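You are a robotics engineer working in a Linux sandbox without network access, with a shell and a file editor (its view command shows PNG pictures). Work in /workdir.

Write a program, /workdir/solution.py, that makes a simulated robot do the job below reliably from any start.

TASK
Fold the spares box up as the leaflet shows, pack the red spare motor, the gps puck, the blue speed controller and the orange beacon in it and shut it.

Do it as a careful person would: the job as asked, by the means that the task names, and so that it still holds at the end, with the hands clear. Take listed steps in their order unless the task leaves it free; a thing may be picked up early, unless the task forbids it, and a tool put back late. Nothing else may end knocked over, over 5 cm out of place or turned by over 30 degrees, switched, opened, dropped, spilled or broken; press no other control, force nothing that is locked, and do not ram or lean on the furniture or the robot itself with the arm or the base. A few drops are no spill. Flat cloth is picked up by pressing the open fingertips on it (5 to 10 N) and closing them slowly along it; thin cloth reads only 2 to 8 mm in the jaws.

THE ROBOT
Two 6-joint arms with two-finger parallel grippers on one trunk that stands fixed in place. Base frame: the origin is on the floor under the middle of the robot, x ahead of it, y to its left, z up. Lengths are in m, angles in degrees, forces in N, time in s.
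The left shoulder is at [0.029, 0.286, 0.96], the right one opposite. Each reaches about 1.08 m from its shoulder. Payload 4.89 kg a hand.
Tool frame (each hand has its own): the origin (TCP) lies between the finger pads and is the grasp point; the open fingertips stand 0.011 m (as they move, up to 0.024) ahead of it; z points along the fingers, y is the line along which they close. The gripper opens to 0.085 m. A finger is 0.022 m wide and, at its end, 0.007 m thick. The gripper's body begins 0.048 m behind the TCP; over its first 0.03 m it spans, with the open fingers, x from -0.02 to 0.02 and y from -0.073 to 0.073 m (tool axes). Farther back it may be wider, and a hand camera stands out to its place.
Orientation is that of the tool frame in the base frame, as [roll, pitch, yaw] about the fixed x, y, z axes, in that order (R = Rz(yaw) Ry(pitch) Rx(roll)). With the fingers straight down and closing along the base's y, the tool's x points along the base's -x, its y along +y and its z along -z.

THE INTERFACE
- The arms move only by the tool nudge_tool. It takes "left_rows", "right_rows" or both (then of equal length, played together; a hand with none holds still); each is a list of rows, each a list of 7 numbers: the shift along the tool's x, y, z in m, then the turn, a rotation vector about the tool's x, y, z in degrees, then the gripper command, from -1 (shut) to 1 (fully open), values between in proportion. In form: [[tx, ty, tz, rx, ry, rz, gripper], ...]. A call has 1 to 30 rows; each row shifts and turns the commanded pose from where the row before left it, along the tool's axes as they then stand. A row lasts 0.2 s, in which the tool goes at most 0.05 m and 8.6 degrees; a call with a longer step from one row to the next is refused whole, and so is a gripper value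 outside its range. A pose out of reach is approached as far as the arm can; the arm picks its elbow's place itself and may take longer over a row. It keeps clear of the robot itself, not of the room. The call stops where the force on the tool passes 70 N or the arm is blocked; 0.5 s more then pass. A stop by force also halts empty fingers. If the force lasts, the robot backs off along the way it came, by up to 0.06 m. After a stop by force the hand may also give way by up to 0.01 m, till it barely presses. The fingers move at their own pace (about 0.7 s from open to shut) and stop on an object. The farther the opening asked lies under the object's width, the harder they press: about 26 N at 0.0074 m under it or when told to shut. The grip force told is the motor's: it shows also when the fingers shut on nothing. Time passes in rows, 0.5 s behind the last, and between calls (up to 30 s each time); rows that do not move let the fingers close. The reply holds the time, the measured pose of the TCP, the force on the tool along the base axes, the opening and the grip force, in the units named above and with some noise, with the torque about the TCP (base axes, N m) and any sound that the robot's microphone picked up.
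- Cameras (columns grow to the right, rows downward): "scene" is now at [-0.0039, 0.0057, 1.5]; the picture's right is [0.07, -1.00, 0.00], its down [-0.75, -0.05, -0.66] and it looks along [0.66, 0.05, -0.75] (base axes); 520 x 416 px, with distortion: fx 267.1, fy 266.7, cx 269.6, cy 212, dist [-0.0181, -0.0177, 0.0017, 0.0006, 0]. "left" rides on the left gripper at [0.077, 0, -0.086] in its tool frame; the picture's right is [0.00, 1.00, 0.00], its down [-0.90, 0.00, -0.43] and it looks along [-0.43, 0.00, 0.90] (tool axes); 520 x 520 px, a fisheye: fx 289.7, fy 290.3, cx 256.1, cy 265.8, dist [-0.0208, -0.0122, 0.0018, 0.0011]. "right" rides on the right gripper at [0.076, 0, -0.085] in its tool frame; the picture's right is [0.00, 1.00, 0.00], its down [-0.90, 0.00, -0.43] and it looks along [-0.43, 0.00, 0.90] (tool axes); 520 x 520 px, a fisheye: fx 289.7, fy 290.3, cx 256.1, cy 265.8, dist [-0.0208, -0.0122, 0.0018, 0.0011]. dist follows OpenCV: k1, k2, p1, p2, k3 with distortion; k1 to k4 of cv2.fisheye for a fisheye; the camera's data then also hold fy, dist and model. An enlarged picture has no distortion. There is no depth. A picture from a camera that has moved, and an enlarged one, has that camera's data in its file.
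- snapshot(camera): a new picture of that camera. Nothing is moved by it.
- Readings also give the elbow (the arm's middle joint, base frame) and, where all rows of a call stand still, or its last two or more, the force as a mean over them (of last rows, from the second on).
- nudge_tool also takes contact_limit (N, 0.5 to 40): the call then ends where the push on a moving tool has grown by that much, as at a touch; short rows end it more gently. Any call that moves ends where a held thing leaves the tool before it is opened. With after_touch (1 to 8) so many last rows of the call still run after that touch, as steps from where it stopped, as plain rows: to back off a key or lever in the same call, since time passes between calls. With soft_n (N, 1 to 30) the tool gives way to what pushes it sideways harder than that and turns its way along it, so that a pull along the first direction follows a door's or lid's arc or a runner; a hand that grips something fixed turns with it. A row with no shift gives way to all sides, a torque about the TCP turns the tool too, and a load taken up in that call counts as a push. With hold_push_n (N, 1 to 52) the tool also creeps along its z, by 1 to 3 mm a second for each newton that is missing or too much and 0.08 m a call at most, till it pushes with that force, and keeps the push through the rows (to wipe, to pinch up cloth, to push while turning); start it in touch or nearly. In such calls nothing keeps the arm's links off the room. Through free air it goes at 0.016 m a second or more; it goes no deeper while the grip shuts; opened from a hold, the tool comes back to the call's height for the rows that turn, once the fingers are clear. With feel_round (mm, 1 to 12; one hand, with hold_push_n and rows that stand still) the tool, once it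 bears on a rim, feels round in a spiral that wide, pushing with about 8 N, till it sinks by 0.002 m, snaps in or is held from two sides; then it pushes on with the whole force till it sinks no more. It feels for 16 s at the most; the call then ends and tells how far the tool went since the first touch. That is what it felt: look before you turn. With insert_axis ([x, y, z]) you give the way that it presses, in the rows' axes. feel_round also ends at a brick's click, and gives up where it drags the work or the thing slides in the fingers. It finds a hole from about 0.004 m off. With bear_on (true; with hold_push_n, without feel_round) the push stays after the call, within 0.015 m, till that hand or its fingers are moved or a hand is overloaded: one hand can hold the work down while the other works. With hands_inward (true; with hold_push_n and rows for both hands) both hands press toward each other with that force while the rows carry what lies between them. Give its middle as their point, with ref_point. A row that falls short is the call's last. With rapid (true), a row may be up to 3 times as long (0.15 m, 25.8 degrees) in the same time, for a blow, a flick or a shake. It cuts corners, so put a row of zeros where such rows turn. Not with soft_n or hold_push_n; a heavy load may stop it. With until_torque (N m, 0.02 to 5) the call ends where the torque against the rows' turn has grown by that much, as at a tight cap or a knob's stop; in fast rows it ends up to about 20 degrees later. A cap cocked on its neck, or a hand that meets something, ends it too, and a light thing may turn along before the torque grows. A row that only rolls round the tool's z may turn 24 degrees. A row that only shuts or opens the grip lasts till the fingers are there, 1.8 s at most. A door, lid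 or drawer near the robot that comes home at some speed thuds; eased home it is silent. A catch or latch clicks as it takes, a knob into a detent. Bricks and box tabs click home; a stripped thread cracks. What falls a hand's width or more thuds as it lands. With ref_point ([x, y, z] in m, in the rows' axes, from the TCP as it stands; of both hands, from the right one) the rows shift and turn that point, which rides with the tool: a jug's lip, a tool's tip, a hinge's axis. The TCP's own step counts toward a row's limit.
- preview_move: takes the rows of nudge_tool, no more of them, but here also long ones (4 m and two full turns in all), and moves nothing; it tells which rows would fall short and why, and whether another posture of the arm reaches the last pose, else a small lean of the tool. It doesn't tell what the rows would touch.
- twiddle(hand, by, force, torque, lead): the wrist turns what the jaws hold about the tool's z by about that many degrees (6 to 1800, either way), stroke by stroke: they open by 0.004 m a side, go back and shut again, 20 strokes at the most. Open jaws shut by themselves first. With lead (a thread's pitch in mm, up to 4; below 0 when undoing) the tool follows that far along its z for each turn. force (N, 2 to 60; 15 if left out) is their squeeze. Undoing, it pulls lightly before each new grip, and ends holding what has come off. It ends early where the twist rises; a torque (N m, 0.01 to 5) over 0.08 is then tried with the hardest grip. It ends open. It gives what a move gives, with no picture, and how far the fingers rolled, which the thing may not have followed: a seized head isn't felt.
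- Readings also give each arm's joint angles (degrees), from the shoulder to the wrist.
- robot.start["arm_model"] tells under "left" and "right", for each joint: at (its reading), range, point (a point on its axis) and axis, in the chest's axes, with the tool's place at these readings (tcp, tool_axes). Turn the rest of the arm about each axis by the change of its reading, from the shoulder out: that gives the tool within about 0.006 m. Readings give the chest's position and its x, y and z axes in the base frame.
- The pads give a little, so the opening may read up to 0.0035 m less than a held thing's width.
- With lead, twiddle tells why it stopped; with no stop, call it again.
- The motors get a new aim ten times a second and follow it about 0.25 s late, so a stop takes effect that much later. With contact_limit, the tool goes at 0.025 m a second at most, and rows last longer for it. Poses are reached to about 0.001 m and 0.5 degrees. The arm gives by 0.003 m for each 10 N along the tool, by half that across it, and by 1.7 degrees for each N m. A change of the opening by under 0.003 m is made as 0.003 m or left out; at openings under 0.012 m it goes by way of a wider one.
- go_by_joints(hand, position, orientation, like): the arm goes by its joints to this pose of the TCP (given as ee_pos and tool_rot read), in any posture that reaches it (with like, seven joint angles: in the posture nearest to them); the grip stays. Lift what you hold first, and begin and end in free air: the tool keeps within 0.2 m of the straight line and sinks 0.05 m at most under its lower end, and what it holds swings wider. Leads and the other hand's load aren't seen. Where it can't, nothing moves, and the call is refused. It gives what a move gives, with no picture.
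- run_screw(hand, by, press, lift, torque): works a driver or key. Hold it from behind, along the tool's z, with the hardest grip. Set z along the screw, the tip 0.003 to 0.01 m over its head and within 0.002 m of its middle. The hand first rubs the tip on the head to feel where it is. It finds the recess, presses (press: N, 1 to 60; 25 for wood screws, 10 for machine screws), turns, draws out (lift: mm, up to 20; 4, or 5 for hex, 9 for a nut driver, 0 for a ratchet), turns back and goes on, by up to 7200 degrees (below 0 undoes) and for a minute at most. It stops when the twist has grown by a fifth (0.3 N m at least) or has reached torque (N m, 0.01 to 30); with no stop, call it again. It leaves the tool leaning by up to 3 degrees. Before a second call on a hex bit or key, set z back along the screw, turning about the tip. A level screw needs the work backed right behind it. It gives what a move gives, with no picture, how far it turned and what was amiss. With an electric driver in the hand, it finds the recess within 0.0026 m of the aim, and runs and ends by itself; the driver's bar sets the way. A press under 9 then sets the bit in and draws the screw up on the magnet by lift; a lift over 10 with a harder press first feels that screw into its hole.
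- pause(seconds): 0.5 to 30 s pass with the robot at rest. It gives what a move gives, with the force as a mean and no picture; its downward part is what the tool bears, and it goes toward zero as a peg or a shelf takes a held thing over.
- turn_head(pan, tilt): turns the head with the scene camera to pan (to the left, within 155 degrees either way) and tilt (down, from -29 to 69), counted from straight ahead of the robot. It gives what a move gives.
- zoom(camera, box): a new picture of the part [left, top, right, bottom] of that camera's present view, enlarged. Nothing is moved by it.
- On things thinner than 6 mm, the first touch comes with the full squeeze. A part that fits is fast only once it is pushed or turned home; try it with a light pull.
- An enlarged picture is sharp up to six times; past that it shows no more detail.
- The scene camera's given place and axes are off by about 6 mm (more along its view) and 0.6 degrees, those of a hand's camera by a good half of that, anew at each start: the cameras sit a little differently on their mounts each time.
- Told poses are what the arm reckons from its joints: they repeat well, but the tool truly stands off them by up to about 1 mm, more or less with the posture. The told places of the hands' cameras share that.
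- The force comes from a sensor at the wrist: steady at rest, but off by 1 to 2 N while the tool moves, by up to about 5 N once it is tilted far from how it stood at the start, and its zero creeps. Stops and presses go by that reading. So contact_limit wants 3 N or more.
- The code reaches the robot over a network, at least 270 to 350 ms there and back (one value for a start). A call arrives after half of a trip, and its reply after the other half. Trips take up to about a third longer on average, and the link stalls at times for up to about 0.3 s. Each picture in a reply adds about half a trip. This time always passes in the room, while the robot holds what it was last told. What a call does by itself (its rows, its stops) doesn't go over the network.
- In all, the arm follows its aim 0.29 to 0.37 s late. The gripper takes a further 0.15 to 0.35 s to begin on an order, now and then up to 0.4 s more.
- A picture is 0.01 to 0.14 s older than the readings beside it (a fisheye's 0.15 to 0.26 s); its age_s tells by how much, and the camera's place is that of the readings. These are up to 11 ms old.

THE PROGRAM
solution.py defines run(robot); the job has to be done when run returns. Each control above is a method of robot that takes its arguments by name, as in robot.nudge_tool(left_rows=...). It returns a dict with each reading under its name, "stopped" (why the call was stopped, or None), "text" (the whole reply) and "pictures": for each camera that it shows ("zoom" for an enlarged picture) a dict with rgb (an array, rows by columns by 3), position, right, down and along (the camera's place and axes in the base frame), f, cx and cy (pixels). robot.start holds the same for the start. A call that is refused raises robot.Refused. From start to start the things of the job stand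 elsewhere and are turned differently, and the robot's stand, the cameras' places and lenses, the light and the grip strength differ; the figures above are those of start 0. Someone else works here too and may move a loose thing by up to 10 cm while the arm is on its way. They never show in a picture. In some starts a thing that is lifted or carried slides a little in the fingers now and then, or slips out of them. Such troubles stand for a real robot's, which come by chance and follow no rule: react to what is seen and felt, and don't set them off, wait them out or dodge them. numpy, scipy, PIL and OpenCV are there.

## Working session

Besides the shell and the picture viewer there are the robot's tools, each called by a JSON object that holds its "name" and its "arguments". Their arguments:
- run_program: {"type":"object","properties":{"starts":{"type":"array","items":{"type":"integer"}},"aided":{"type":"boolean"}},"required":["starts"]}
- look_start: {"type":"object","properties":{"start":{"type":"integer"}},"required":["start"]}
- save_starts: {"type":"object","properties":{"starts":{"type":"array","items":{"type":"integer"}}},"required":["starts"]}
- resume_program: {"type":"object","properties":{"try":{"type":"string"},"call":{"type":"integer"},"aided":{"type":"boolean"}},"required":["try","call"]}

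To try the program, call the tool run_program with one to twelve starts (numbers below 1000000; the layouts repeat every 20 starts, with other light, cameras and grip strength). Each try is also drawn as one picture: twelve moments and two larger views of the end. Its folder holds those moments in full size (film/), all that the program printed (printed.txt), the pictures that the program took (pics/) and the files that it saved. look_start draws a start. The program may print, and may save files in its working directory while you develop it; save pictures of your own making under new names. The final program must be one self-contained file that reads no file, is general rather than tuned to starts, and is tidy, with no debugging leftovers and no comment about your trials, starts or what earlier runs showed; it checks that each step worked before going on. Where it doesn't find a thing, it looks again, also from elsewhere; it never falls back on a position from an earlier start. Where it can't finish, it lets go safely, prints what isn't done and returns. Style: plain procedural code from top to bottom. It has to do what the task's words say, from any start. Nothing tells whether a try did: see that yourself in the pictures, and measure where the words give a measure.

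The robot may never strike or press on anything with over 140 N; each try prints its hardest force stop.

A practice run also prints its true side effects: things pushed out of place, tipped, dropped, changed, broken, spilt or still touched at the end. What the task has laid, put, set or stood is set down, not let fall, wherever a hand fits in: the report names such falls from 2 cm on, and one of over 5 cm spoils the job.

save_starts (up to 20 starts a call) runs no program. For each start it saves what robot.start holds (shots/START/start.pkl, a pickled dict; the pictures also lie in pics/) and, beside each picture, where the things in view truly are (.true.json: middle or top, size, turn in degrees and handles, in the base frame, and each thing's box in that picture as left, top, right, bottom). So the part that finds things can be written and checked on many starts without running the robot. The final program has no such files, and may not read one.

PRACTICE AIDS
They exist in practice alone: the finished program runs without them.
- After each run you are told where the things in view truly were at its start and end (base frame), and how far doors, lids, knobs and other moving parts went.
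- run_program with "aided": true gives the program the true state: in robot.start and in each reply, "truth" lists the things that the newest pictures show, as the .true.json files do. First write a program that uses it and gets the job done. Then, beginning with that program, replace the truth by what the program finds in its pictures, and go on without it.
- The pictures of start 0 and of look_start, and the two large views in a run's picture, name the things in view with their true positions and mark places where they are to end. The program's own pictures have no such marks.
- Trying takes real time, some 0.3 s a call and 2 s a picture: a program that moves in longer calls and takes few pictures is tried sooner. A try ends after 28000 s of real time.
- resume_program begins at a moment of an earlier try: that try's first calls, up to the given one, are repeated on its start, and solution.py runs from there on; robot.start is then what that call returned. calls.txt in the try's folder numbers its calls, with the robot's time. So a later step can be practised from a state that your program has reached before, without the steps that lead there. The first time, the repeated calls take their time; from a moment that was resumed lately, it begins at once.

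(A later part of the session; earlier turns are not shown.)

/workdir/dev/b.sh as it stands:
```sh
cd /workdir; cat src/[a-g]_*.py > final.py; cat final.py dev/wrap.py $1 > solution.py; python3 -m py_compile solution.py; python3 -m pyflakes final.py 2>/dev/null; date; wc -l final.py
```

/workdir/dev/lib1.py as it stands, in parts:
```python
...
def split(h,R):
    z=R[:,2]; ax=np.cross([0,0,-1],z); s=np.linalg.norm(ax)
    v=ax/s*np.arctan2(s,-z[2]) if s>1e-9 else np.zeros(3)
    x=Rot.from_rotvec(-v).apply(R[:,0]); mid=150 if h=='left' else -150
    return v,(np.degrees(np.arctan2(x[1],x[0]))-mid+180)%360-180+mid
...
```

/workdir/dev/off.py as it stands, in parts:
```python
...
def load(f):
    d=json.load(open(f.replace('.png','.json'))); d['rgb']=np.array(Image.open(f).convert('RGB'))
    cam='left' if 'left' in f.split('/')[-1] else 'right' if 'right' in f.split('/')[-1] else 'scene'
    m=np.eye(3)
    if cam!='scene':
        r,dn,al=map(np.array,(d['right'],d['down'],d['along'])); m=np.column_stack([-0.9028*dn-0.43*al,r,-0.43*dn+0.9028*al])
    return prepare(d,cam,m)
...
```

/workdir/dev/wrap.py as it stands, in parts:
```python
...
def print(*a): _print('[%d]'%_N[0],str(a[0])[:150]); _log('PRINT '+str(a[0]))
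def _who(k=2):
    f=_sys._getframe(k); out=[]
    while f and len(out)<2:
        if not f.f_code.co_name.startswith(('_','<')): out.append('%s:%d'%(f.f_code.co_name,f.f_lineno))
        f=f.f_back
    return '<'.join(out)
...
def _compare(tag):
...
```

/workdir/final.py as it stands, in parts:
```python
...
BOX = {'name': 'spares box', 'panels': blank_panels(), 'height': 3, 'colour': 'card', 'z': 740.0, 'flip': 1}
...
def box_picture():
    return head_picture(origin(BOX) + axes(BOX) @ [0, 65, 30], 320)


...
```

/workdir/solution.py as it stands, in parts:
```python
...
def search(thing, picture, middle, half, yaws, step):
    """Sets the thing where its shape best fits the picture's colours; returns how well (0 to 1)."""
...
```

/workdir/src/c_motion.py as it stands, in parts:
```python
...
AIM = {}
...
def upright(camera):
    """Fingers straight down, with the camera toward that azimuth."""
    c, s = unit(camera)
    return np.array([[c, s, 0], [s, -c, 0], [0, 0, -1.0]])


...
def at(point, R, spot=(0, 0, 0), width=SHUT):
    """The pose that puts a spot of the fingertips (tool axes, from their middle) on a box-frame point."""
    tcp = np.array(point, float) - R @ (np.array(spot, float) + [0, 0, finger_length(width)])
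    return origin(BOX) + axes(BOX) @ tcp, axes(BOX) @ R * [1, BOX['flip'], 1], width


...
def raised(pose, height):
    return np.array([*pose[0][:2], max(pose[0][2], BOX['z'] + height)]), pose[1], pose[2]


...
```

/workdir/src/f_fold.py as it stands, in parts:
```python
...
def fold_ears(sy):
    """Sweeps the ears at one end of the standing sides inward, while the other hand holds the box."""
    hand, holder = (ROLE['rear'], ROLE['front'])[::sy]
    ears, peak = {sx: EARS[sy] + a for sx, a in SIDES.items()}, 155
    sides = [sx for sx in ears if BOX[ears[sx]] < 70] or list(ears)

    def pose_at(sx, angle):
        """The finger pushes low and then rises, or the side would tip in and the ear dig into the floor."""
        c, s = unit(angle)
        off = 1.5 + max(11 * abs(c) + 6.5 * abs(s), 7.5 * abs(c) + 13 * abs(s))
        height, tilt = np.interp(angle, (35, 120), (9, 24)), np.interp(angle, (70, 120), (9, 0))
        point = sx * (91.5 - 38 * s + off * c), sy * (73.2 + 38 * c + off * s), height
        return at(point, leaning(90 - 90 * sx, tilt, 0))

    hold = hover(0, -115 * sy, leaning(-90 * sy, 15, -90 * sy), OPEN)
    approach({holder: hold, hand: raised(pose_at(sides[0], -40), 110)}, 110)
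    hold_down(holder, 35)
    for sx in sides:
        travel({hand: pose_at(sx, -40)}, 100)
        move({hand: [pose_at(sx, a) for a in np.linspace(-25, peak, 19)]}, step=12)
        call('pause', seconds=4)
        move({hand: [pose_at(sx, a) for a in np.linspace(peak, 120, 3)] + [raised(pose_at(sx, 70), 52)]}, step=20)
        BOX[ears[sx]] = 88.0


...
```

```bash
cd /workdir; cp dev/final_v3.py solution.py; cat runs/064_start310/log.txt | sed 's/side+.*ERR//' | cut -c1-170; for d in runs/058_start3*; do grep "fold_front:112[05]" $d/log.txt | tail -2 | sed 's/|r F.*//' | cut -d'|' -f2 | tr '\n' '|'; grep "fold_front:1127" $d/log.txt | sed 's/|r F.*//' | sed 's/.* F //; s/w0//' | tr '\n' ' '; echo; done
```

```text
[1 340] F [-0.09995575 -0.60000737  2.7       ] tip [ 4.55055377e-03 -6.16999998e+01  1.06534460e+02]
[2 340]   arc at 572,92,180.0 z740.0 front 0/78 top 0/52 inner 0/11  0.3,1.2 max 1.7
[3 343] move:1538<run:1542 |l -0.1,-50.4,74.3 e 0.0,0.5,1.3 F -1.4,-0.8,3.1 w0 |r F 6.9,6.6,39.2
[4 343]   mid at 572,92,180.0 z740.0 front 0/87 top 0/54 inner 0/12  0.8,1.2 max 1.7
[5 345] move:1538<run:1542 |l -0.2,-42.6,61.7 e -0.1,-0.6,1.7 F -0.7,-2.8,5.0 w0 |r F 6.9,6.3,39.1
[6 345]   mid at 572,92,180.0 z740.0 front 0/91 top 0/59 inner 0/20  0.8,1.2 max 1.7
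[7 348] move:1538<run:1542 |l 0.1,-39.8,54.3 e 0.2,-1.7,4.3 F 0.8,-5.2,10.1 w0 |r F 6.4,6.4,38.9
[8 348]   mid at 572,92,180.0 z740.0 front 0/91 top 0/58 inner 0/32  0.8,1.2 max 1.7
[9 350] move:1538<run:1542 |l -0.1,-35.7,43.0 e 0.0,0.3,3.0 F -0.9,0.4,7.0 w0 |r F 6.4,5.9,39.2
[10 350]   mid at 572,92,180.0 z740.0 front 0/91 top 0/56 inner 0/60  0.8,1.2 max 1.7
[11 352] move:1538<run:1542 |l 0.1,-34.1,32.3 e 0.2,0.8,2.3 F -1.0,1.0,3.8 w0 |r F 6.2,5.6,38.9
[12 352]   mid at 572,92,180.0 z740.0 front 0/90 top 0/58 inner 0/73  0.8,1.5 max 1.7
[13 354] move:1538<run:1542 |l 0.4,-36.3,25.1 e 0.5,0.6,1.1 F -0.1,0.9,2.5 w0 |r F 6.0,5.4,39.0
[14 354]   mid at 572,92,180.0 z740.0 front 0/88 top 0/60 inner 0/81  1.1,1.7 max 2.1
[16 360] move:1538<run:1544 |l 0.5,-37.6,90.0 e 0.5,-0.6,-0.0 F -0.3,-0.1,-0.4 w0 |r F 5.5,4.9,38.7
[17 360]   mid at 572,92,180.0 z740.0 front 0/52 top 0/34 inner 0/45  1.1,1.7 max 2.1
l 0.5,-191.8,0.1 e 0.4,-3.0,-0.1 F 0.6,-9.6,2.1 w0 |l -0.0,-62.2,82.8 e -0.1,0.5,1.3 F 0.8,-1.3,2.9 w0 |0.9,-0.4,3.8   0.9,0.0,3.2   -1.4,-1.1,5.2   -1.1,-0.4,4.3   -0.8,0.8,5.8   -0.5,1.7,5.1   
l 0.6,-191.7,0.2 e 0.6,-2.9,0.2 F 1.5,-9.4,2.2 w0 |l 0.5,-62.8,82.1 e 0.5,-0.1,0.8 F -1.8,-0.8,3.1 w0 |0.5,-0.3,3.3   -1.2,0.5,3.7   -1.6,-0.1,5.3   -1.6,-0.2,5.9   -0.9,0.7,3.5   -1.3,1.7,4.0   
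l 0.7,-190.6,0.3 e 0.6,-1.8,-0.1 F 1.2,-5.3,1.5 w0 |l 0.0,-63.2,82.7 e -0.1,-0.4,1.0 F -0.7,-0.7,2.7 w0 |-1.0,-0.3,2.4   -0.6,0.7,3.5   2.0,0.6,6.3   0.8,-0.5,5.3   1.0,1.3,6.3   0.5,2.6,5.2   
l 0.9,-191.2,0.0 e 0.9,-2.4,-0.0 F 1.6,-9.2,1.6 w0 |l 0.7,-61.8,82.6 e 0.7,0.8,1.3 F 1.4,-1.3,2.1 w0 |1.5,-0.6,3.4   -1.0,-0.1,3.4   -0.7,-0.9,5.7   -0.9,-1.0,4.4   0.3,-0.1,5.7   -0.6,0.6,6.0   
l -0.0,-190.1,0.2 e 0.0,-1.4,0.2 F -0.5,-3.9,2.9 w0 |l 0.8,-62.7,81.3 e 1.0,0.1,0.0 F 0.2,-2.4,2.7 w0 |1.3,-2.0,3.2   -0.6,0.1,4.0   -0.9,-0.3,6.5   0.9,-2.1,9.3   -0.3,0.3,6.5   -0.7,1.2,6.0   
l 0.4,-191.4,0.0 e 0.4,-2.5,-0.4 F -0.1,-7.8,2.2 w0 |l 1.1,-62.1,82.0 e 1.0,0.7,0.3 F -0.5,-0.4,2.3 w0 |-1.0,-0.1,3.8   0.9,0.7,3.3   2.1,-3.4,9.2   -0.0,0.6,3.7   -0.1,1.8,4.5   -0.3,2.4,4.6   
l 0.3,-191.7,0.4 e 0.3,-2.9,-0.2 F 0.8,-5.7,2.2 w0 |l 0.4,-63.4,82.3 e 0.6,-0.5,0.4 F -0.9,-1.3,2.7 w0 |-1.4,-0.1,3.8   -1.6,0.7,3.6   -0.1,0.6,6.1   0.1,-1.2,10.4   -0.0,1.3,6.7   0.2,1.2,5.4   
l 0.0,-192.0,0.4 e -0.0,-3.2,-0.0 F 0.8,-7.2,1.6 w0 |l 1.0,-63.0,82.0 e 1.0,-0.1,0.3 F 1.4,-1.1,2.2 w0 |-0.8,-0.5,2.3   0.9,-0.4,3.6   0.9,0.1,5.6   -0.9,-1.1,7.3   -0.0,0.9,5.4   -0.5,2.0,4.4   
l 1.1,-190.8,0.4 e 1.1,-2.1,-0.1 F 0.4,-5.6,1.8 w0 |l 0.6,-62.7,83.2 e 0.7,0.1,1.4 F -0.9,-0.9,2.6 w0 |-1.7,-0.2,3.2   1.3,0.1,3.7   1.4,0.3,5.8   -0.9,-1.0,7.2   -0.6,1.6,6.6   -0.1,2.1,5.3   
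l 0.2,-190.9,0.3 e 0.2,-2.1,-0.0 F 0.4,-4.3,2.6 w0 |l -0.6,-63.5,81.6 e -0.6,-0.7,0.0 F -0.0,-1.0,2.5 w0 |-0.1,0.1,4.2   0.2,0.3,4.2   -0.1,0.2,6.1   0.1,-0.1,7.0   -0.5,1.7,6.5   -0.3,2.5,4.2   
```

```bash
cd /workdir; grep -h "arc\|mid" runs/064_start310/log.txt | cut -c40-190; python3 - <<'E'
import pickle
for n in (2,4,6,8,10,12,14,17):
    S=pickle.load(open('runs/064_start310/st_%03d.pkl'%n,'rb')); T=S['truth']
    print(n,{k:(v.get('now')) for k,v in T.items() if 'now' in v and ('ear' in k or 'side' in k or k in('front wall','wall top','inner wall'))})
print(T['wall top'],T['right front ear'],T['inner wall'],sep='\n')
E
ls runs/064_start310/pics | grep png | tail -9 | tr '\n' ' '
```

```text
ont 0/78 top 0/52 inner 0/11 side+ 80/81 frontE+ 88/88 backE+ 88/88 side- 80/81 frontE- 89/88 backE- 88/87 ERR 0.3,1.2 max 1.7
ont 0/87 top 0/54 inner 0/12 side+ 80/81 frontE+ 88/94 backE+ 88/88 side- 80/81 frontE- 89/93 backE- 88/87 ERR 0.8,1.2 max 1.7
ont 0/91 top 0/59 inner 0/20 side+ 80/84 frontE+ 88/99 backE+ 88/88 side- 80/84 frontE- 89/99 backE- 88/87 ERR 0.8,1.2 max 1.7
ont 0/91 top 0/58 inner 0/32 side+ 80/84 frontE+ 88/98 backE+ 88/88 side- 80/84 frontE- 89/98 backE- 88/87 ERR 0.8,1.2 max 1.7
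ront 0/91 top 0/56 inner 0/60 side+ 80/85 frontE+ 88/95 backE+ 88/88 side- 80/85 frontE- 89/95 backE- 88/87 ERR 0.8,1.2 max 1.7
ront 0/90 top 0/58 inner 0/73 side+ 80/86 frontE+ 88/93 backE+ 88/88 side- 80/86 frontE- 89/93 backE- 88/87 ERR 0.8,1.5 max 1.7
ront 0/88 top 0/60 inner 0/81 side+ 80/86 frontE+ 88/89 backE+ 88/88 side- 80/86 frontE- 89/89 backE- 88/87 ERR 1.1,1.7 max 2.1
ront 0/52 top 0/34 inner 0/45 side+ 80/86 frontE+ 88/88 backE+ 88/88 side- 80/86 frontE- 89/88 backE- 88/87 ERR 1.1,1.7 max 2.1
2 {'inner wall': 11.4, 'wall top': 52.1, 'front wall': 77.9, 'left back ear': 86.9, 'right back ear': 88.1, 'left side': 80.9, 'right side': 80.8, 'right front ear': 87.9, 'left front ear': 87.5}
4 {'inner wall': 12.4, 'wall top': 54.0, 'front wall': 86.9, 'left back ear': 86.9, 'right back ear': 88.1, 'right front ear': 93.5, 'left front ear': 93.4, 'left side': 81.2, 'right side': 81.2}
6 {'inner wall': 20.0, 'wall top': 59.1, 'front wall': 91.2, 'left back ear': 86.9, 'right back ear': 88.1, 'right front ear': 98.7, 'left front ear': 98.7, 'left side': 83.5, 'right side': 83.5}
8 {'inner wall': 32.5, 'wall top': 58.0, 'front wall': 91.2, 'left back ear': 86.9, 'right back ear': 88.1, 'right front ear': 98.3, 'left front ear': 98.3, 'left side': 83.9, 'right side': 83.9}
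10 {'inner wall': 59.9, 'wall top': 56.4, 'front wall': 90.8, 'right front ear': 94.6, 'left back ear': 86.9, 'left front ear': 94.6, 'right back ear': 88.1, 'left side': 85.2, 'right side': 85.2}
12 {'inner wall': 72.9, 'wall top': 58.2, 'front wall': 90.2, 'right front ear': 93.0, 'left front ear': 93.0, 'left back ear': 86.9, 'right back ear': 88.1, 'left side': 86.0, 'right side': 86.0}
14 {'inner wall': 80.6, 'wall top': 60.3, 'front wall': 87.5, 'right front ear': 89.3, 'left front ear': 89.3, 'left back ear': 86.9, 'right back ear': 88.1, 'left side': 86.4, 'right side': 86.4}
17 {'inner wall': 45.1, 'left back ear': 86.9, 'right back ear': 88.1, 'left side': 86.4, 'right side': 86.4, 'wall top': 33.5, 'front wall': 51.6, 'right front ear': 88.0, 'left front ear': 87.6}
{'name': 'spares box wall top', 'centre': [0.573, 0.201, 0.783], 'moves': 'turns', 'axis': [1.0, 0.0, 0.0], 'pivot': [0.573, 0.201, 0.78], 'now': 33.5, 'shut_open': [90.0, 0.0]}
{'name': 'spares box right front ear', 'centre': [0.509, 0.168, 0.768], 'handles': [[0.532, 0.169, 0.765]], 'moves': 'turns', 'axis': [0.06, 0.0, -1.0], 'pivot': [0.48, 0.167, 0.767], 'now': 88.0, 'shut_open': [90.0, 0.0]}
{'name': 'spares box inner wall', 'centre': [0.573, 0.186, 0.805], 'handles': [[0.573, 0.176, 0.817]], 'moves': 'turns', 'axis': [1.0, 0.0, 0.0], 'pivot': [0.573, 0.202, 0.787], 'now': 45.1, 'shut_open': [90.0, 0.0]}
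186_scene.png 187_zoom.png 189_zoom.png 191_zoom.png 193_zoom.png 195_zoom.png 197_zoom.png 199_zoom.png 203_zoom.png 
```

```bash
cd /workdir; python3 - <<'E'
import sys
sys.path.insert(0,'dev'); from ed import *
sub('f_fold.py','''        BOX[ears[sx]] = 88.0
''','''        # A press on the ear stands its side up straight; a raised ear would block the front wall's top.
        on_ear = [at((62 * sx, 74.5 * sy, z), upright(0)) for z in (64, 45)]
        move({hand: [raised(AIM[hand], 88)] + on_ear}, step=8, still=5)
        BOX[ears[sx]] = 88.0
''')
E
cat > /tmp/e7.py <<'E'
_mv=move
def move(*a,**k):
    r=_mv(*a,**k)
    if 'fold_front' in _who().split('<')[0] or ('fold_ears' in _who().split('<')[0] and k.get('still')==5):
        box_picture(); _compare('  mid')
    return r
E
sh dev/b.sh /tmp/e7.py
```

```text
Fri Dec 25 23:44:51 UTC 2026
1438 final.py
```

{"name": "run_program", "arguments": {"starts": [310,321,323,325,327,328], "aided": true}}

```text
start 310: the program ran to its end; ended at 905 s after 400 calls; force stops 0; side effects: none; picture: runs/065_start310/film.png
truly, at the start (base frame, m): spares box middle [0.6, 0.118, 0.741], turned -166.0 degrees; red spare motor middle [0.47, -0.177, 0.751], turned 29.0 degrees; spares box inside top [0.6, 0.117, 0.743], turned -166.0 degrees; gps puck middle [0.548, -0.283, 0.749], turned 141.0 degrees; blue speed controller middle [0.792, 0.065, 0.748], turned 31.0 degrees; orange beacon middle [0.722, 0.331, 0.749], turned -89.0 degrees; spares box inner wall middle [0.562, 0.27, 0.741], turned to 0.0 degrees (shut 90.0, open 0.0); spares box wall top middle [0.568, 0.244, 0.741], turned to -0.0 degrees (shut 90.0, open 0.0); spares box front wall middle [0.575, 0.216, 0.741], turned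 to -0.0 degrees (shut 90.0, open 0.0); spares box left front ear middle [0.687, 0.246, 0.741], turned to -0.0 degrees (shut 90.0, open 0.0); spares box lid flap middle [0.67, -0.162, 0.741], turned to 0.0 degrees (shut 90.0, open 0.0); spares box left side middle [0.712, 0.146, 0.741], turned to 0.0 degrees (shut 90.0, open 0.0); spares box right front ear middle [0.462, 0.189, 0.741], turned to -0.0 degrees (shut 90.0, open 0.0); spares box lid middle [0.647, -0.073, 0.741], turned to 0.0 degrees (shut 90.0, open 0.0); spares box right lid wing middle [0.546, -0.102, 0.741], turned to 0.0 degrees (shut 90.0, open 0.0); spares box right side middle [0.487, 0.09, 0.741], turned to 0.0 degrees (shut 90.0, open 0.0)
truly, at the end (base frame, m): spares box middle [0.576, 0.093, 0.741], turned -180.0 degrees; spares box wall top middle [0.575, 0.166, 0.791], turned to 87.0 degrees (shut 90.0, open 0.0); spares box front wall middle [0.575, 0.17, 0.766], turned to 89.4 degrees (shut 90.0, open 0.0); spares box inner wall middle [0.576, 0.162, 0.767], turned to 92.1 degrees (shut 90.0, open 0.0); spares box lid flap middle [0.576, 0.158, 0.77], turned to 86.8 degrees (shut 90.0, open 0.0); spares box right side middle [0.484, 0.092, 0.766], turned to 89.3 degrees (shut 90.0, open 0.0); spares box right lid wing middle [0.493, 0.088, 0.772], turned to 100.8 degrees (shut 90.0, open 0.0); orange push-on propeller middle [0.607, 0.675, 0.761], turned 0.0 degrees; spares box lid middle [0.576, 0.086, 0.79], turned to 92.8 degrees (shut 90.0, open 0.0); green push-on propeller middle [0.657, 0.675, 0.761], turned 0.0 degrees; spares box left side middle [0.668, 0.093, 0.766], turned to 89.3 degrees (shut 90.0, open 0.0)
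truly, parts that move: spares box inner wall turns from 90 (shut) to 0 (open) degrees: 0 at the start, 0 to 108.4 on the way, 92.1 at the end; spares box wall top turns from 90 (shut) to 0 (open) degrees: -0 at the start, -0 to 98.6 on the way, 87 at the end; spares box front wall turns from 90 (shut) to 0 (open) degrees: -0 at the start, -0.2 to 90.6 on the way, 89.4 at the end; spares box left front ear turns from 90 (shut) to 0 (open) degrees: -0 at the start, -27.9 to 151 on the way, 89.6 at the end; spares box lid flap turns from 90 (shut) to 0 (open) degrees: 0 at the start, 0 to 97.8 on the way, 86.8 at the end; spares box left side turns from 90 (shut) to 0 (open) degrees: 0 at the start, 0 to 146.6 on the way, 89.3 at the end; spares box right front ear turns from 90 (shut) to 0 (open) degrees: -0 at the start, -28.1 to 150.1 on the way, 89.6 at the end; spares box lid turns from 90 (shut) to 0 (open) degrees: 0 at the start, -0.1 to 92.8 on the way, 92.8 at the end
[340] While packing: the grip missed the blue speed controller.
end t 905.1

start 321: the program ran to its end; ended at 782 s after 373 calls; force stops 0; side effects: none; picture: runs/065_start321/film.png
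truly, at the start (base frame, m): spares box middle [0.585, 0.008, 0.741], turned 31.0 degrees; red spare motor middle [0.59, -0.287, 0.751], turned -37.0 degrees; spares box inside top [0.584, 0.01, 0.743], turned 31.0 degrees; gps puck middle [0.797, -0.193, 0.749], turned 148.0 degrees; blue speed controller middle [0.829, 0.245, 0.748], turned -18.0 degrees; orange beacon middle [0.745, 0.293, 0.749], turned -22.0 degrees; spares box lid middle [0.485, 0.178, 0.741], turned to -0.0 degrees (shut 90.0, open 0.0); spares box right lid wing middle [0.574, 0.234, 0.741], turned to 0.0 degrees (shut 90.0, open 0.0); spares box back wall middle [0.533, 0.095, 0.741], turned to -0.0 degrees (shut 90.0, open 0.0); spares box lid flap middle [0.438, 0.257, 0.741], turned to 0.0 degrees (shut 90.0, open 0.0); spares box right back ear middle [0.634, 0.154, 0.741], turned to 0.0 degrees (shut 90.0, open 0.0); spares box left lid wing middle [0.392, 0.127, 0.741], turned to 0.0 degrees (shut 90.0, open 0.0); spares box inner wall middle [0.664, -0.127, 0.741], turned to -0.0 degrees (shut 90.0, open 0.0); spares box left back ear middle [0.434, 0.036, 0.741], turned to 0.0 degrees (shut 90.0, open 0.0); spares box wall top middle [0.65, -0.103, 0.741], turned to -0.0 degrees (shut 90.0, open 0.0); spares box left front ear middle [0.537, -0.139, 0.741], turned to -0.0 degrees (shut 90.0, open 0.0)
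truly, at the end (base frame, m): spares box middle [0.578, -0.055, 0.741], turned 1.0 degrees; spares box wall top middle [0.578, -0.128, 0.791], turned to 87.0 degrees (shut 90.0, open 0.0); spares box front wall middle [0.578, -0.132, 0.766], turned to 89.4 degrees (shut 90.0, open 0.0); spares box inner wall middle [0.578, -0.124, 0.767], turned to 92.1 degrees (shut 90.0, open 0.0); spares box lid flap middle [0.578, -0.12, 0.769], turned to 86.7 degrees (shut 90.0, open 0.0); orange push-on propeller middle [0.607, 0.675, 0.761], turned 0.0 degrees; spares box left side middle [0.486, -0.056, 0.766], turned to 89.3 degrees (shut 90.0, open 0.0); green push-on propeller middle [0.657, 0.675, 0.761], turned 0.0 degrees; spares box left lid wing middle [0.494, -0.051, 0.771], turned to 100.4 degrees (shut 90.0, open 0.0); spares box lid middle [0.577, -0.048, 0.79], turned to 93.0 degrees (shut 90.0, open 0.0)
truly, parts that move: spares box lid turns from 90 (shut) to 0 (open) degrees: -0 at the start, -0.1 to 93 on the way, 93 at the end; spares box right lid wing turns from 90 (shut) to 0 (open) degrees: 0 at the start, 0 to 167.9 on the way, 99.3 at the end; spares box back wall turns from 90 (shut) to 0 (open) degrees: -0 at the start, -0.6 to 90.5 on the way, 87.5 at the end; spares box lid flap turns from 90 (shut) to 0 (open) degrees: 0 at the start, 0 to 98.6 on the way, 86.7 at the end; spares box right back ear turns from 90 (shut) to 0 (open) degrees: 0 at the start, -26.1 to 148.4 on the way, 89.4 at the end; spares box left lid wing turns from 90 (shut) to 0 (open) degrees: 0 at the start, 0 to 169.8 on the way, 100.4 at the end; spares box inner wall turns from 90 (shut) to 0 (open) degrees: -0 at the start, -0 to 108.5 on the way, 92.1 at the end;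 spares box left back ear turns from 90 (shut) to 0 (open) degrees: 0 at the start, -27.9 to 151.5 on the way, 89.4 at the end
end t 781.4

start 323: the program ran to its end; ended at 848 s after 380 calls; force stops 0; side effects: none; picture: runs/065_start323/film.png
truly, at the start (base frame, m): spares box middle [0.553, 0.031, 0.741], turned -164.0 degrees; red spare motor middle [0.81, -0.299, 0.751], turned -40.0 degrees; spares box inside top [0.554, 0.029, 0.743], turned -164.0 degrees; gps puck middle [0.742, -0.266, 0.749], turned 166.0 degrees; blue speed controller middle [0.525, 0.279, 0.748], turned 13.0 degrees; orange beacon middle [0.698, 0.242, 0.749], turned -92.0 degrees; spares box left front ear middle [0.637, 0.161, 0.741], turned to -0.0 degrees (shut 90.0, open 0.0); spares box inner wall middle [0.511, 0.182, 0.741], turned to -0.0 degrees (shut 90.0, open 0.0); spares box wall top middle [0.519, 0.155, 0.741], turned to -0.0 degrees (shut 90.0, open 0.0); spares box lid flap middle [0.632, -0.247, 0.741], turned to 0.0 degrees (shut 90.0, open 0.0); spares box front wall middle [0.526, 0.128, 0.741], turned to -0.0 degrees (shut 90.0, open 0.0); spares box left side middle [0.665, 0.062, 0.741], turned to 0.0 degrees (shut 90.0, open 0.0); spares box lid middle [0.607, -0.159, 0.741], turned to 0.0 degrees (shut 90.0, open 0.0); spares box right lid wing middle [0.506, -0.191, 0.741], turned to 0.0 degrees (shut 90.0, open 0.0); spares box left lid wing middle [0.709, -0.133, 0.741], turned to 0.0 degrees (shut 90.0, open 0.0); box leaflet middle [0.939, 0.076, 0.873], turned -91.0 degrees
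truly, at the end (base frame, m): spares box middle [0.574, 0.038, 0.741], turned -180.0 degrees; spares box inside top [0.574, 0.036, 0.743], turned -180.0 degrees; spares box wall top middle [0.574, 0.112, 0.791], turned to 87.9 degrees (shut 90.0, open 0.0); spares box front wall middle [0.574, 0.115, 0.766], turned to 89.4 degrees (shut 90.0, open 0.0); spares box inner wall middle [0.574, 0.108, 0.767], turned to 91.3 degrees (shut 90.0, open 0.0); spares box lid flap middle [0.574, 0.103, 0.768], turned to 86.3 degrees (shut 90.0, open 0.0); orange push-on propeller middle [0.607, 0.675, 0.761], turned 0.0 degrees; green push-on propeller middle [0.657, 0.675, 0.761], turned 0.0 degrees; spares box right side middle [0.482, 0.038, 0.766], turned to 89.4 degrees (shut 90.0, open 0.0); spares box right lid wing middle [0.49, 0.034, 0.771], turned to 100.3 degrees (shut 90.0, open 0.0); spares box lid middle [0.574, 0.031, 0.789], turned to 93.4 degrees (shut 90.0, open 0.0); spares box back wall middle [0.574, -0.04, 0.766], turned to 87.5 degrees (shut 90.0, open 0.0)
truly, parts that move: spares box left front ear turns from 90 (shut) to 0 (open) degrees: -0 at the start, -25 to 149.7 on the way, 89.6 at the end; spares box inner wall turns from 90 (shut) to 0 (open) degrees: -0 at the start, -0 to 108.7 on the way, 91.3 at the end; spares box wall top turns from 90 (shut) to 0 (open) degrees: -0 at the start, -0 to 98.6 on the way, 87.9 at the end; spares box lid flap turns from 90 (shut) to 0 (open) degrees: 0 at the start, 0 to 95.2 on the way, 86.3 at the end; spares box front wall turns from 90 (shut) to 0 (open) degrees: -0 at the start, -0.2 to 90.6 on the way, 89.4 at the end; spares box left side turns from 90 (shut) to 0 (open) degrees: 0 at the start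, 0 to 145.2 on the way, 89.4 at the end; spares box lid turns from 90 (shut) to 0 (open) degrees: 0 at the start, -0.1 to 93.4 on the way, 93.4 at the end; spares box right lid wing turns from 90 (shut) to 0 (open) degrees: 0 at the start, 0 to 169.9 on the way, 100.3 at the end
[23] While making room: the gps puck is not where it was seen.
end t 847.9

start 325: the program ran to its end; ended at 798 s after 364 calls; force stops 0; side effects: none; picture: runs/065_start325/film.png
truly, at the start (base frame, m): spares box middle [0.529, 0.059, 0.741], turned -175.0 degrees; red spare motor middle [0.683, -0.253, 0.751], turned 150.0 degrees; spares box inside top [0.529, 0.057, 0.743], turned -175.0 degrees; gps puck middle [0.581, -0.299, 0.749], turned 162.0 degrees; blue speed controller middle [0.661, 0.3, 0.748], turned 162.0 degrees; orange beacon middle [0.71, 0.163, 0.749], turned 106.0 degrees; spares box lid flap middle [0.556, -0.228, 0.741], turned to 0.0 degrees (shut 90.0, open 0.0); spares box left lid wing middle [0.653, -0.13, 0.741], turned to 0.0 degrees (shut 90.0, open 0.0); spares box lid middle [0.548, -0.137, 0.741], turned to 0.0 degrees (shut 90.0, open 0.0); gps mast middle [0.777, 0.617, 0.79], turned 90.0 degrees; spares box left front ear middle [0.634, 0.172, 0.741], turned to -0.0 degrees (shut 90.0, open 0.0); spares box inner wall middle [0.514, 0.215, 0.741], turned to -0.0 degrees (shut 90.0, open 0.0); light switch rocker middle [0.986, -0.35, 1.193], turned to 7.0 degrees (shut -7.0, open 7.0); spares box wall top middle [0.516, 0.188, 0.741], turned to -0.0 degrees (shut 90.0, open 0.0); spares box right lid wing middle [0.443, -0.151, 0.741], turned to 0.0 degrees (shut 90.0, open 0.0); gold thumb nut middle [0.712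, 0.615, 0.759], turned 90.0 degrees
truly, at the end (base frame, m): spares box middle [0.513, 0.064, 0.741], turned 180.0 degrees; spares box inside top [0.513, 0.062, 0.743], turned 180.0 degrees; spares box wall top middle [0.513, 0.137, 0.791], turned to 88.0 degrees (shut 90.0, open 0.0); spares box front wall middle [0.513, 0.14, 0.766], turned to 89.4 degrees (shut 90.0, open 0.0); spares box inner wall middle [0.513, 0.133, 0.767], turned to 91.2 degrees (shut 90.0, open 0.0); spares box lid flap middle [0.513, 0.129, 0.769], turned to 86.5 degrees (shut 90.0, open 0.0); orange push-on propeller middle [0.507, 0.675, 0.761], turned 0.0 degrees; green push-on propeller middle [0.557, 0.675, 0.761], turned 0.0 degrees; green push-on propeller middle [0.607, 0.675, 0.761], turned 0.0 degrees; spares box lid middle [0.513, 0.056, 0.79], turned to 93.2 degrees (shut 90.0, open 0.0); spares box right side middle [0.421, 0.064, 0.766], turned to 89.4 degrees (shut 90.0, open 0.0); spares box right lid wing middle [0.429, 0.06, 0.771], turned to 100.3 degrees (shut 90.0, open 0.0); orange push-on propeller middle [0.657, 0.675, 0.761], turned 0.0 degrees; propeller board middle [0.647, 0.675, 0.754], turned -90.0 degrees; gps mast middle [0.777, 0.617, 0.79], turned 90.0 degrees; spares box left lid wing middle [0.596, 0.059, 0.771], turned to 101.3 degrees (shut 90.0, open 0.0)
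truly, parts that move: spares box lid flap turns from 90 (shut) to 0 (open) degrees: 0 at the start, 0 to 98.6 on the way, 86.5 at the end; spares box left lid wing turns from 90 (shut) to 0 (open) degrees: 0 at the start, 0 to 171.4 on the way, 101.3 at the end; spares box lid turns from 90 (shut) to 0 (open) degrees: 0 at the start, -0.1 to 93.2 on the way, 93.2 at the end; spares box left front ear turns from 90 (shut) to 0 (open) degrees: -0 at the start, -27.9 to 148.9 on the way, 89.6 at the end; spares box inner wall turns from 90 (shut) to 0 (open) degrees: -0 at the start, -0 to 108.4 on the way, 91.2 at the end; light switch rocker turns from -7 (shut) to 7 (open) degrees: 7 at the start, 7 to 7 on the way, 7 at the end; spares box wall top turns from 90 (shut) to 0 (open) degrees: -0 at the start, -0 to 98.5 on the way, 88 at the end; spares box right lid wing turns from 90 (shut) to 0 (open) degrees: 0 at the start, 0 to 169.7 on the way, 100.3 at the end
end t 797.5

start 327: the program ran to its end; ended at 800 s after 375 calls; force stops 0; side effects: none; picture: runs/065_start327/film.png
truly, at the start (base frame, m): spares box middle [0.55, 0.036, 0.741], turned 167.0 degrees; red spare motor middle [0.389, -0.318, 0.751], turned -168.0 degrees; spares box inside top [0.549, 0.034, 0.743], turned 167.0 degrees; gps puck middle [0.617, -0.285, 0.749], turned -74.0 degrees; blue speed controller middle [0.422, 0.277, 0.748], turned 177.0 degrees; orange beacon middle [0.578, 0.277, 0.749], turned 126.0 degrees; spares box inner wall middle [0.585, 0.188, 0.741], turned to -0.0 degrees (shut 90.0, open 0.0); spares box wall top middle [0.578, 0.162, 0.741], turned to -0.0 degrees (shut 90.0, open 0.0); spares box front wall middle [0.572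, 0.134, 0.741], turned to -0.0 degrees (shut 90.0, open 0.0); spares box right front ear middle [0.459, 0.161, 0.741], turned to -0.0 degrees (shut 90.0, open 0.0); spares box left front ear middle [0.686, 0.11, 0.741], turned to -0.0 degrees (shut 90.0, open 0.0); light switch rocker middle [0.986, -0.35, 1.193], turned to 7.0 degrees (shut -7.0, open 7.0); spares box right side middle [0.436, 0.061, 0.741], turned to 0.0 degrees (shut 90.0, open 0.0); spares box left lid wing middle [0.608, -0.183, 0.741], turned to 0.0 degrees (shut 90.0, open 0.0); spares box left side middle [0.663, 0.01, 0.741], turned to 0.0 degrees (shut 90.0, open 0.0); spares box lid flap middle [0.486, -0.246, 0.741], turned to 0.0 degrees (shut 90.0, open 0.0)
truly, at the end (base frame, m): spares box middle [0.509, 0.05, 0.741], turned -180.0 degrees; spares box inside top [0.509, 0.048, 0.743], turned -180.0 degrees; spares box wall top middle [0.508, 0.123, 0.791], turned to 87.6 degrees (shut 90.0, open 0.0); spares box front wall middle [0.508, 0.127, 0.766], turned to 89.4 degrees (shut 90.0, open 0.0); spares box inner wall middle [0.508, 0.12, 0.767], turned to 91.5 degrees (shut 90.0, open 0.0); orange push-on propeller middle [0.507, 0.675, 0.761], turned 0.0 degrees; spares box lid flap middle [0.508, 0.115, 0.768], turned to 86.4 degrees (shut 90.0, open 0.0); green push-on propeller middle [0.557, 0.675, 0.761], turned 0.0 degrees; green push-on propeller middle [0.607, 0.675, 0.761], turned 0.0 degrees; spares box lid middle [0.509, 0.043, 0.789], turned to 93.3 degrees (shut 90.0, open 0.0); orange push-on propeller middle [0.657, 0.675, 0.761], turned 0.0 degrees; spares box right side middle [0.417, 0.049, 0.766], turned to 89.6 degrees (shut 90.0, open 0.0); spares box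 right lid wing middle [0.425, 0.045, 0.771], turned to 99.6 degrees (shut 90.0, open 0.0); propeller board middle [0.647, 0.675, 0.754], turned -90.0 degrees; gps mast middle [0.777, 0.617, 0.79], turned 90.0 degrees; spares box back wall middle [0.509, -0.028, 0.766], turned to 87.5 degrees (shut 90.0, open 0.0)
truly, parts that move: spares box inner wall turns from 90 (shut) to 0 (open) degrees: -0 at the start, -0 to 108.6 on the way, 91.5 at the end; spares box wall top turns from 90 (shut) to 0 (open) degrees: -0 at the start, -0 to 98.5 on the way, 87.6 at the end; spares box front wall turns from 90 (shut) to 0 (open) degrees: -0 at the start, -0.2 to 90.6 on the way, 89.4 at the end; spares box right front ear turns from 90 (shut) to 0 (open) degrees: -0 at the start, -30.6 to 148.6 on the way, 89.6 at the end; spares box left front ear turns from 90 (shut) to 0 (open) degrees: -0 at the start, -27.9 to 151.9 on the way, 89.6 at the end; light switch rocker turns from -7 (shut) to 7 (open) degrees: 7 at the start, 7 to 7 on the way, 7 at the end; spares box right side turns from 90 (shut) to 0 (open) degrees: 0 at the start, 0 to 147.4 on the way, 89.6 at the end; spares box left lid wing turns from 90 (shut) to 0 (open) degrees: 0 at the start, 0 to 170.8 on the way, 100.6 at the end
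end t 799.7

start 328: the program ran to its end; ended at 911 s after 434 calls; force stops 0; side effects: none; picture: runs/065_start328/film.png
truly, at the start (base frame, m): spares box middle [0.569, 0.116, 0.741], turned 8.0 degrees; red spare motor middle [0.592, -0.108, 0.751], turned -3.0 degrees; spares box inside top [0.569, 0.118, 0.743], turned 8.0 degrees; gps puck middle [0.759, -0.135, 0.749], turned 88.0 degrees; blue speed controller middle [0.745, 0.323, 0.748], turned -34.0 degrees; orange beacon middle [0.756, 0.101, 0.749], turned -1.0 degrees; spares box lid flap middle [0.53, 0.402, 0.741], turned to 0.0 degrees (shut 90.0, open 0.0); spares box right lid wing middle [0.647, 0.329, 0.741], turned to 0.0 degrees (shut 90.0, open 0.0); spares box lid middle [0.543, 0.311, 0.741], turned to 0.0 degrees (shut 90.0, open 0.0); spares box inner wall middle [0.591, -0.039, 0.741], turned to 0.0 degrees (shut 90.0, open 0.0); spares box wall top middle [0.587, -0.012, 0.741], turned to -0.0 degrees (shut 90.0, open 0.0); spares box right back ear middle [0.671, 0.232, 0.741], turned to 0.0 degrees (shut 90.0, open 0.0); spares box back wall middle [0.556, 0.216, 0.741], turned to 0.0 degrees (shut 90.0, open 0.0); spares box left lid wing middle [0.437, 0.3, 0.741], turned to 0.0 degrees (shut 90.0, open 0.0); spares box front wall middle [0.583, 0.016, 0.741], turned to -0.0 degrees (shut 90.0, open 0.0); spares box right front ear middle [0.698, 0.03, 0.741], turned to -0.0 degrees (shut 90.0, open 0.0)
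truly, at the end (base frame, m): spares box middle [0.526, -0.071, 0.741], turned 0.0 degrees; spares box wall top middle [0.526, -0.144, 0.791], turned to 87.2 degrees (shut 90.0, open 0.0); spares box front wall middle [0.526, -0.147, 0.766], turned to 89.4 degrees (shut 90.0, open 0.0); spares box inner wall middle [0.526, -0.14, 0.767], turned to 91.9 degrees (shut 90.0, open 0.0); spares box lid flap middle [0.526, -0.136, 0.768], turned to 86.4 degrees (shut 90.0, open 0.0); spares box lid middle [0.526, -0.063, 0.789], turned to 93.3 degrees (shut 90.0, open 0.0); spares box left side middle [0.435, -0.07, 0.766], turned to 89.8 degrees (shut 90.0, open 0.0); spares box left lid wing middle [0.443, -0.066, 0.771], turned to 100.7 degrees (shut 90.0, open 0.0); orange push-on propeller middle [0.557, 0.725, 0.761], turned 0.0 degrees; green push-on propeller middle [0.607, 0.725, 0.761], turned 0.0 degrees; spares box right side middle [0.618, -0.071, 0.766], turned to 89.7 degrees (shut 90.0, open 0.0)
truly, parts that move: spares box lid flap turns from 90 (shut) to 0 (open) degrees: 0 at the start, 0 to 97.3 on the way, 86.4 at the end; spares box right lid wing turns from 90 (shut) to 0 (open) degrees: 0 at the start, 0 to 169 on the way, 99.9 at the end; spares box lid turns from 90 (shut) to 0 (open) degrees: 0 at the start, -0.1 to 93.3 on the way, 93.3 at the end; spares box inner wall turns from 90 (shut) to 0 (open) degrees: 0 at the start, 0 to 108.9 on the way, 91.9 at the end; spares box wall top turns from 90 (shut) to 0 (open) degrees: -0 at the start, -0.2 to 98.6 on the way, 87.2 at the end; spares box right back ear turns from 90 (shut) to 0 (open) degrees: 0 at the start, -23.8 to 147.2 on the way, 89.4 at the end; spares box back wall turns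 from 90 (shut) to 0 (open) degrees: 0 at the start, -0.6 to 90.5 on the way, 87.5 at the end; spares box left lid wing turns from 90 (shut) to 0 (open) degrees: 0 at the start, 0 to 170.5 on the way, 100.7 at the end
[337] While packing: stopped in row 11 (left hand): the held thing left the tool.
[349] While packing: stopped in row 24 (left hand): the held thing left the tool.
[369] While packing: the blue speed controller had to be drawn clear.
end t 910.5
```

```bash
cd /workdir; cp dev/final_v3.py solution.py; cat > dev/t66.py <<'E'
import sys,glob,re
for d in sorted(glob.glob(sys.argv[1])):
    L=open(d+'/log.txt').read().splitlines(); out=[]; ears=[]
    for i,l in enumerate(L):
        if '  mid' in l:
            g=lambda n:(re.search(' '+re.escape(n)+r' \S+/(\S+)',l) or [0,'0'])[1]
            m=re.search(r'\|\w (\S+) e \S+ F (\S+)',L[i-1])
            if 'fold_ears' in L[i-1]: ears.append('z%s F%s s%s,%s'%(m[1].split(',')[2],m[2].split(',')[2],g('side+'),g('side-')))
            else: out.append('%s,%s,%s e%s s%s F%s'%(g('front'),g('top'),g('inner'),g('frontE+'),g('side+'),m[2].split(',',1)[1]))
        if 'SURVEY' in l and ("ear-'" in l and 'side+' in l.split(']')[1]): ears.append('['+' '.join(re.findall(r'side. \S+/(\S+)',l))+']')
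    print(d,' | '.join(ears)); print('   ',' | '.join(out))
E
python3 dev/t66.py 'runs/065*'
```

```text
runs/065_start310 z47.6 F7.1 s91,? | z47.8 F7.3 s?,90 | [87 87] | z47.6 F8.2 s92,87 | z47.7 F9.4 s87,91 | [87 87]
    74,58,11 e88 s87 F-1.0,2.1 | 81,63,11 e89 s87 F-0.2,3.1 | 86,74,11 e90 s87 F-0.3,2.6 | 90,82,11 e94 s88 F-0.1,4.6 | 91,97,13 e94 s90 F-0.9,5.4 | 91,99,27 e93 s91 F0.7,6.0 | 91,98,37 e92 s91 F1.3,5.3 | 52,58,18 e88 s87 F0.1,-0.6
runs/065_start321 z47.7 F6.6 s92,86 | z51.8 F19.1 s?,84 | [86 81] | z47.8 F6.1 s90,81 | z51.8 F16.7 s87,82 | [87 77]
    75,55,11 e88 s86 F-1.3,3.0 | 82,61,11 e89 s86 F-1.0,3.9 | 87,71,12 e91 s86 F-0.6,3.8 | 90,80,12 e95 s88 F-0.2,6.4 | 91,96,12 e94 s90 F-1.1,5.7 | 91,99,26 e93 s91 F0.2,6.9 | 91,99,37 e92 s91 F1.0,6.3 | 52,57,18 e88 s87 F0.1,0.3
runs/065_start323 z48.0 F6.4 s91,? | z48.2 F10.3 s?,90 | [86 86] | z48.0 F6.8 s90,86 | z52.1 F14.8 s87,82 | [87 81]
    74,58,11 e88 s87 F-1.2,2.2 | 81,63,11 e89 s87 F-1.1,2.1 | 86,73,11 e90 s87 F-0.1,3.1 | 90,82,11 e94 s88 F-0.4,4.6 | 91,97,12 e94 s90 F-1.4,4.8 | 91,99,26 e93 s91 F0.6,5.8 | 91,99,37 e92 s91 F1.5,4.5 | 52,58,18 e88 s87 F-0.4,-1.1
runs/065_start325 z47.9 F5.3 s91,87 | z47.9 F5.8 s?,90 | [87 87] | z47.8 F8.8 s91,87 | z47.6 F6.1 s87,91 | [87 87]
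    80,50,11 e88 s86 F-2.2,1.4 | 91,50,11 e92 s86 F-1.9,1.9 | 91,68,12 e94 s87 F-1.8,2.7 | 91,79,11 e94 s88 F-2.2,4.6 | 91,97,12 e94 s90 F-1.1,4.5 | 91,98,26 e93 s90 F1.2,4.5 | 90,98,37 e91 s90 F0.7,4.4 | 52,57,18 e87 s87 F-0.2,-0.6
runs/065_start327 z47.9 F7.9 s91,? | z47.6 F6.1 s?,91 | [87 87] | z47.6 F6.7 s92,87 | z47.9 F7.5 s88,91 | [88 87]
    78,54,11 e88 s87 F-0.8,3.3 | 87,57,10 e89 s87 F0.5,3.8 | 91,69,11 e93 s88 F-1.6,3.5 | 91,81,11 e93 s88 F-1.1,5.2 | 91,97,12 e92 s90 F-0.7,5.9 | 91,98,27 e91 s90 F2.0,5.4 | 90,98,36 e90 s90 F2.1,5.7 | 52,57,18 e86 s88 F1.0,0.1
runs/065_start328 z47.7 F6.6 s90,? | z51.6 F19.0 s?,84 | [87 80] | z47.6 F8.1 s90,80 | z52.0 F16.8 s87,82 | [87 82]
    73,58,11 e88 s87 F-1.3,1.9 | 80,65,11 e88 s87 F-0.6,3.0 | 85,75,12 e89 s87 F-0.4,3.0 | 88,82,11 e93 s88 F0.2,5.3 | 91,98,12 e94 s91 F-0.2,5.7 | 91,99,28 e93 s91 F1.0,6.7 | 91,98,38 e92 s91 F2.0,5.0 | 52,57,19 e88 s87 F0.4,0.0
```

```bash
cd /workdir; python3 - <<'E'
import sys
sys.path.insert(0,'dev'); from ed import *
sub('f_fold.py','''        on_ear = [at((62 * sx, 74.5 * sy, z), upright(0)) for z in (64, 45)]
''','''        on_ear = [at((x * sx, 74.5 * sy, z), upright(0)) for x, z in ((65, 64), (64, 55), (58, 51), (52, 45.5))]
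''')
E
sh dev/b.sh /tmp/e7.py
```

```text
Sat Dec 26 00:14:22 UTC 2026
1438 final.py
```

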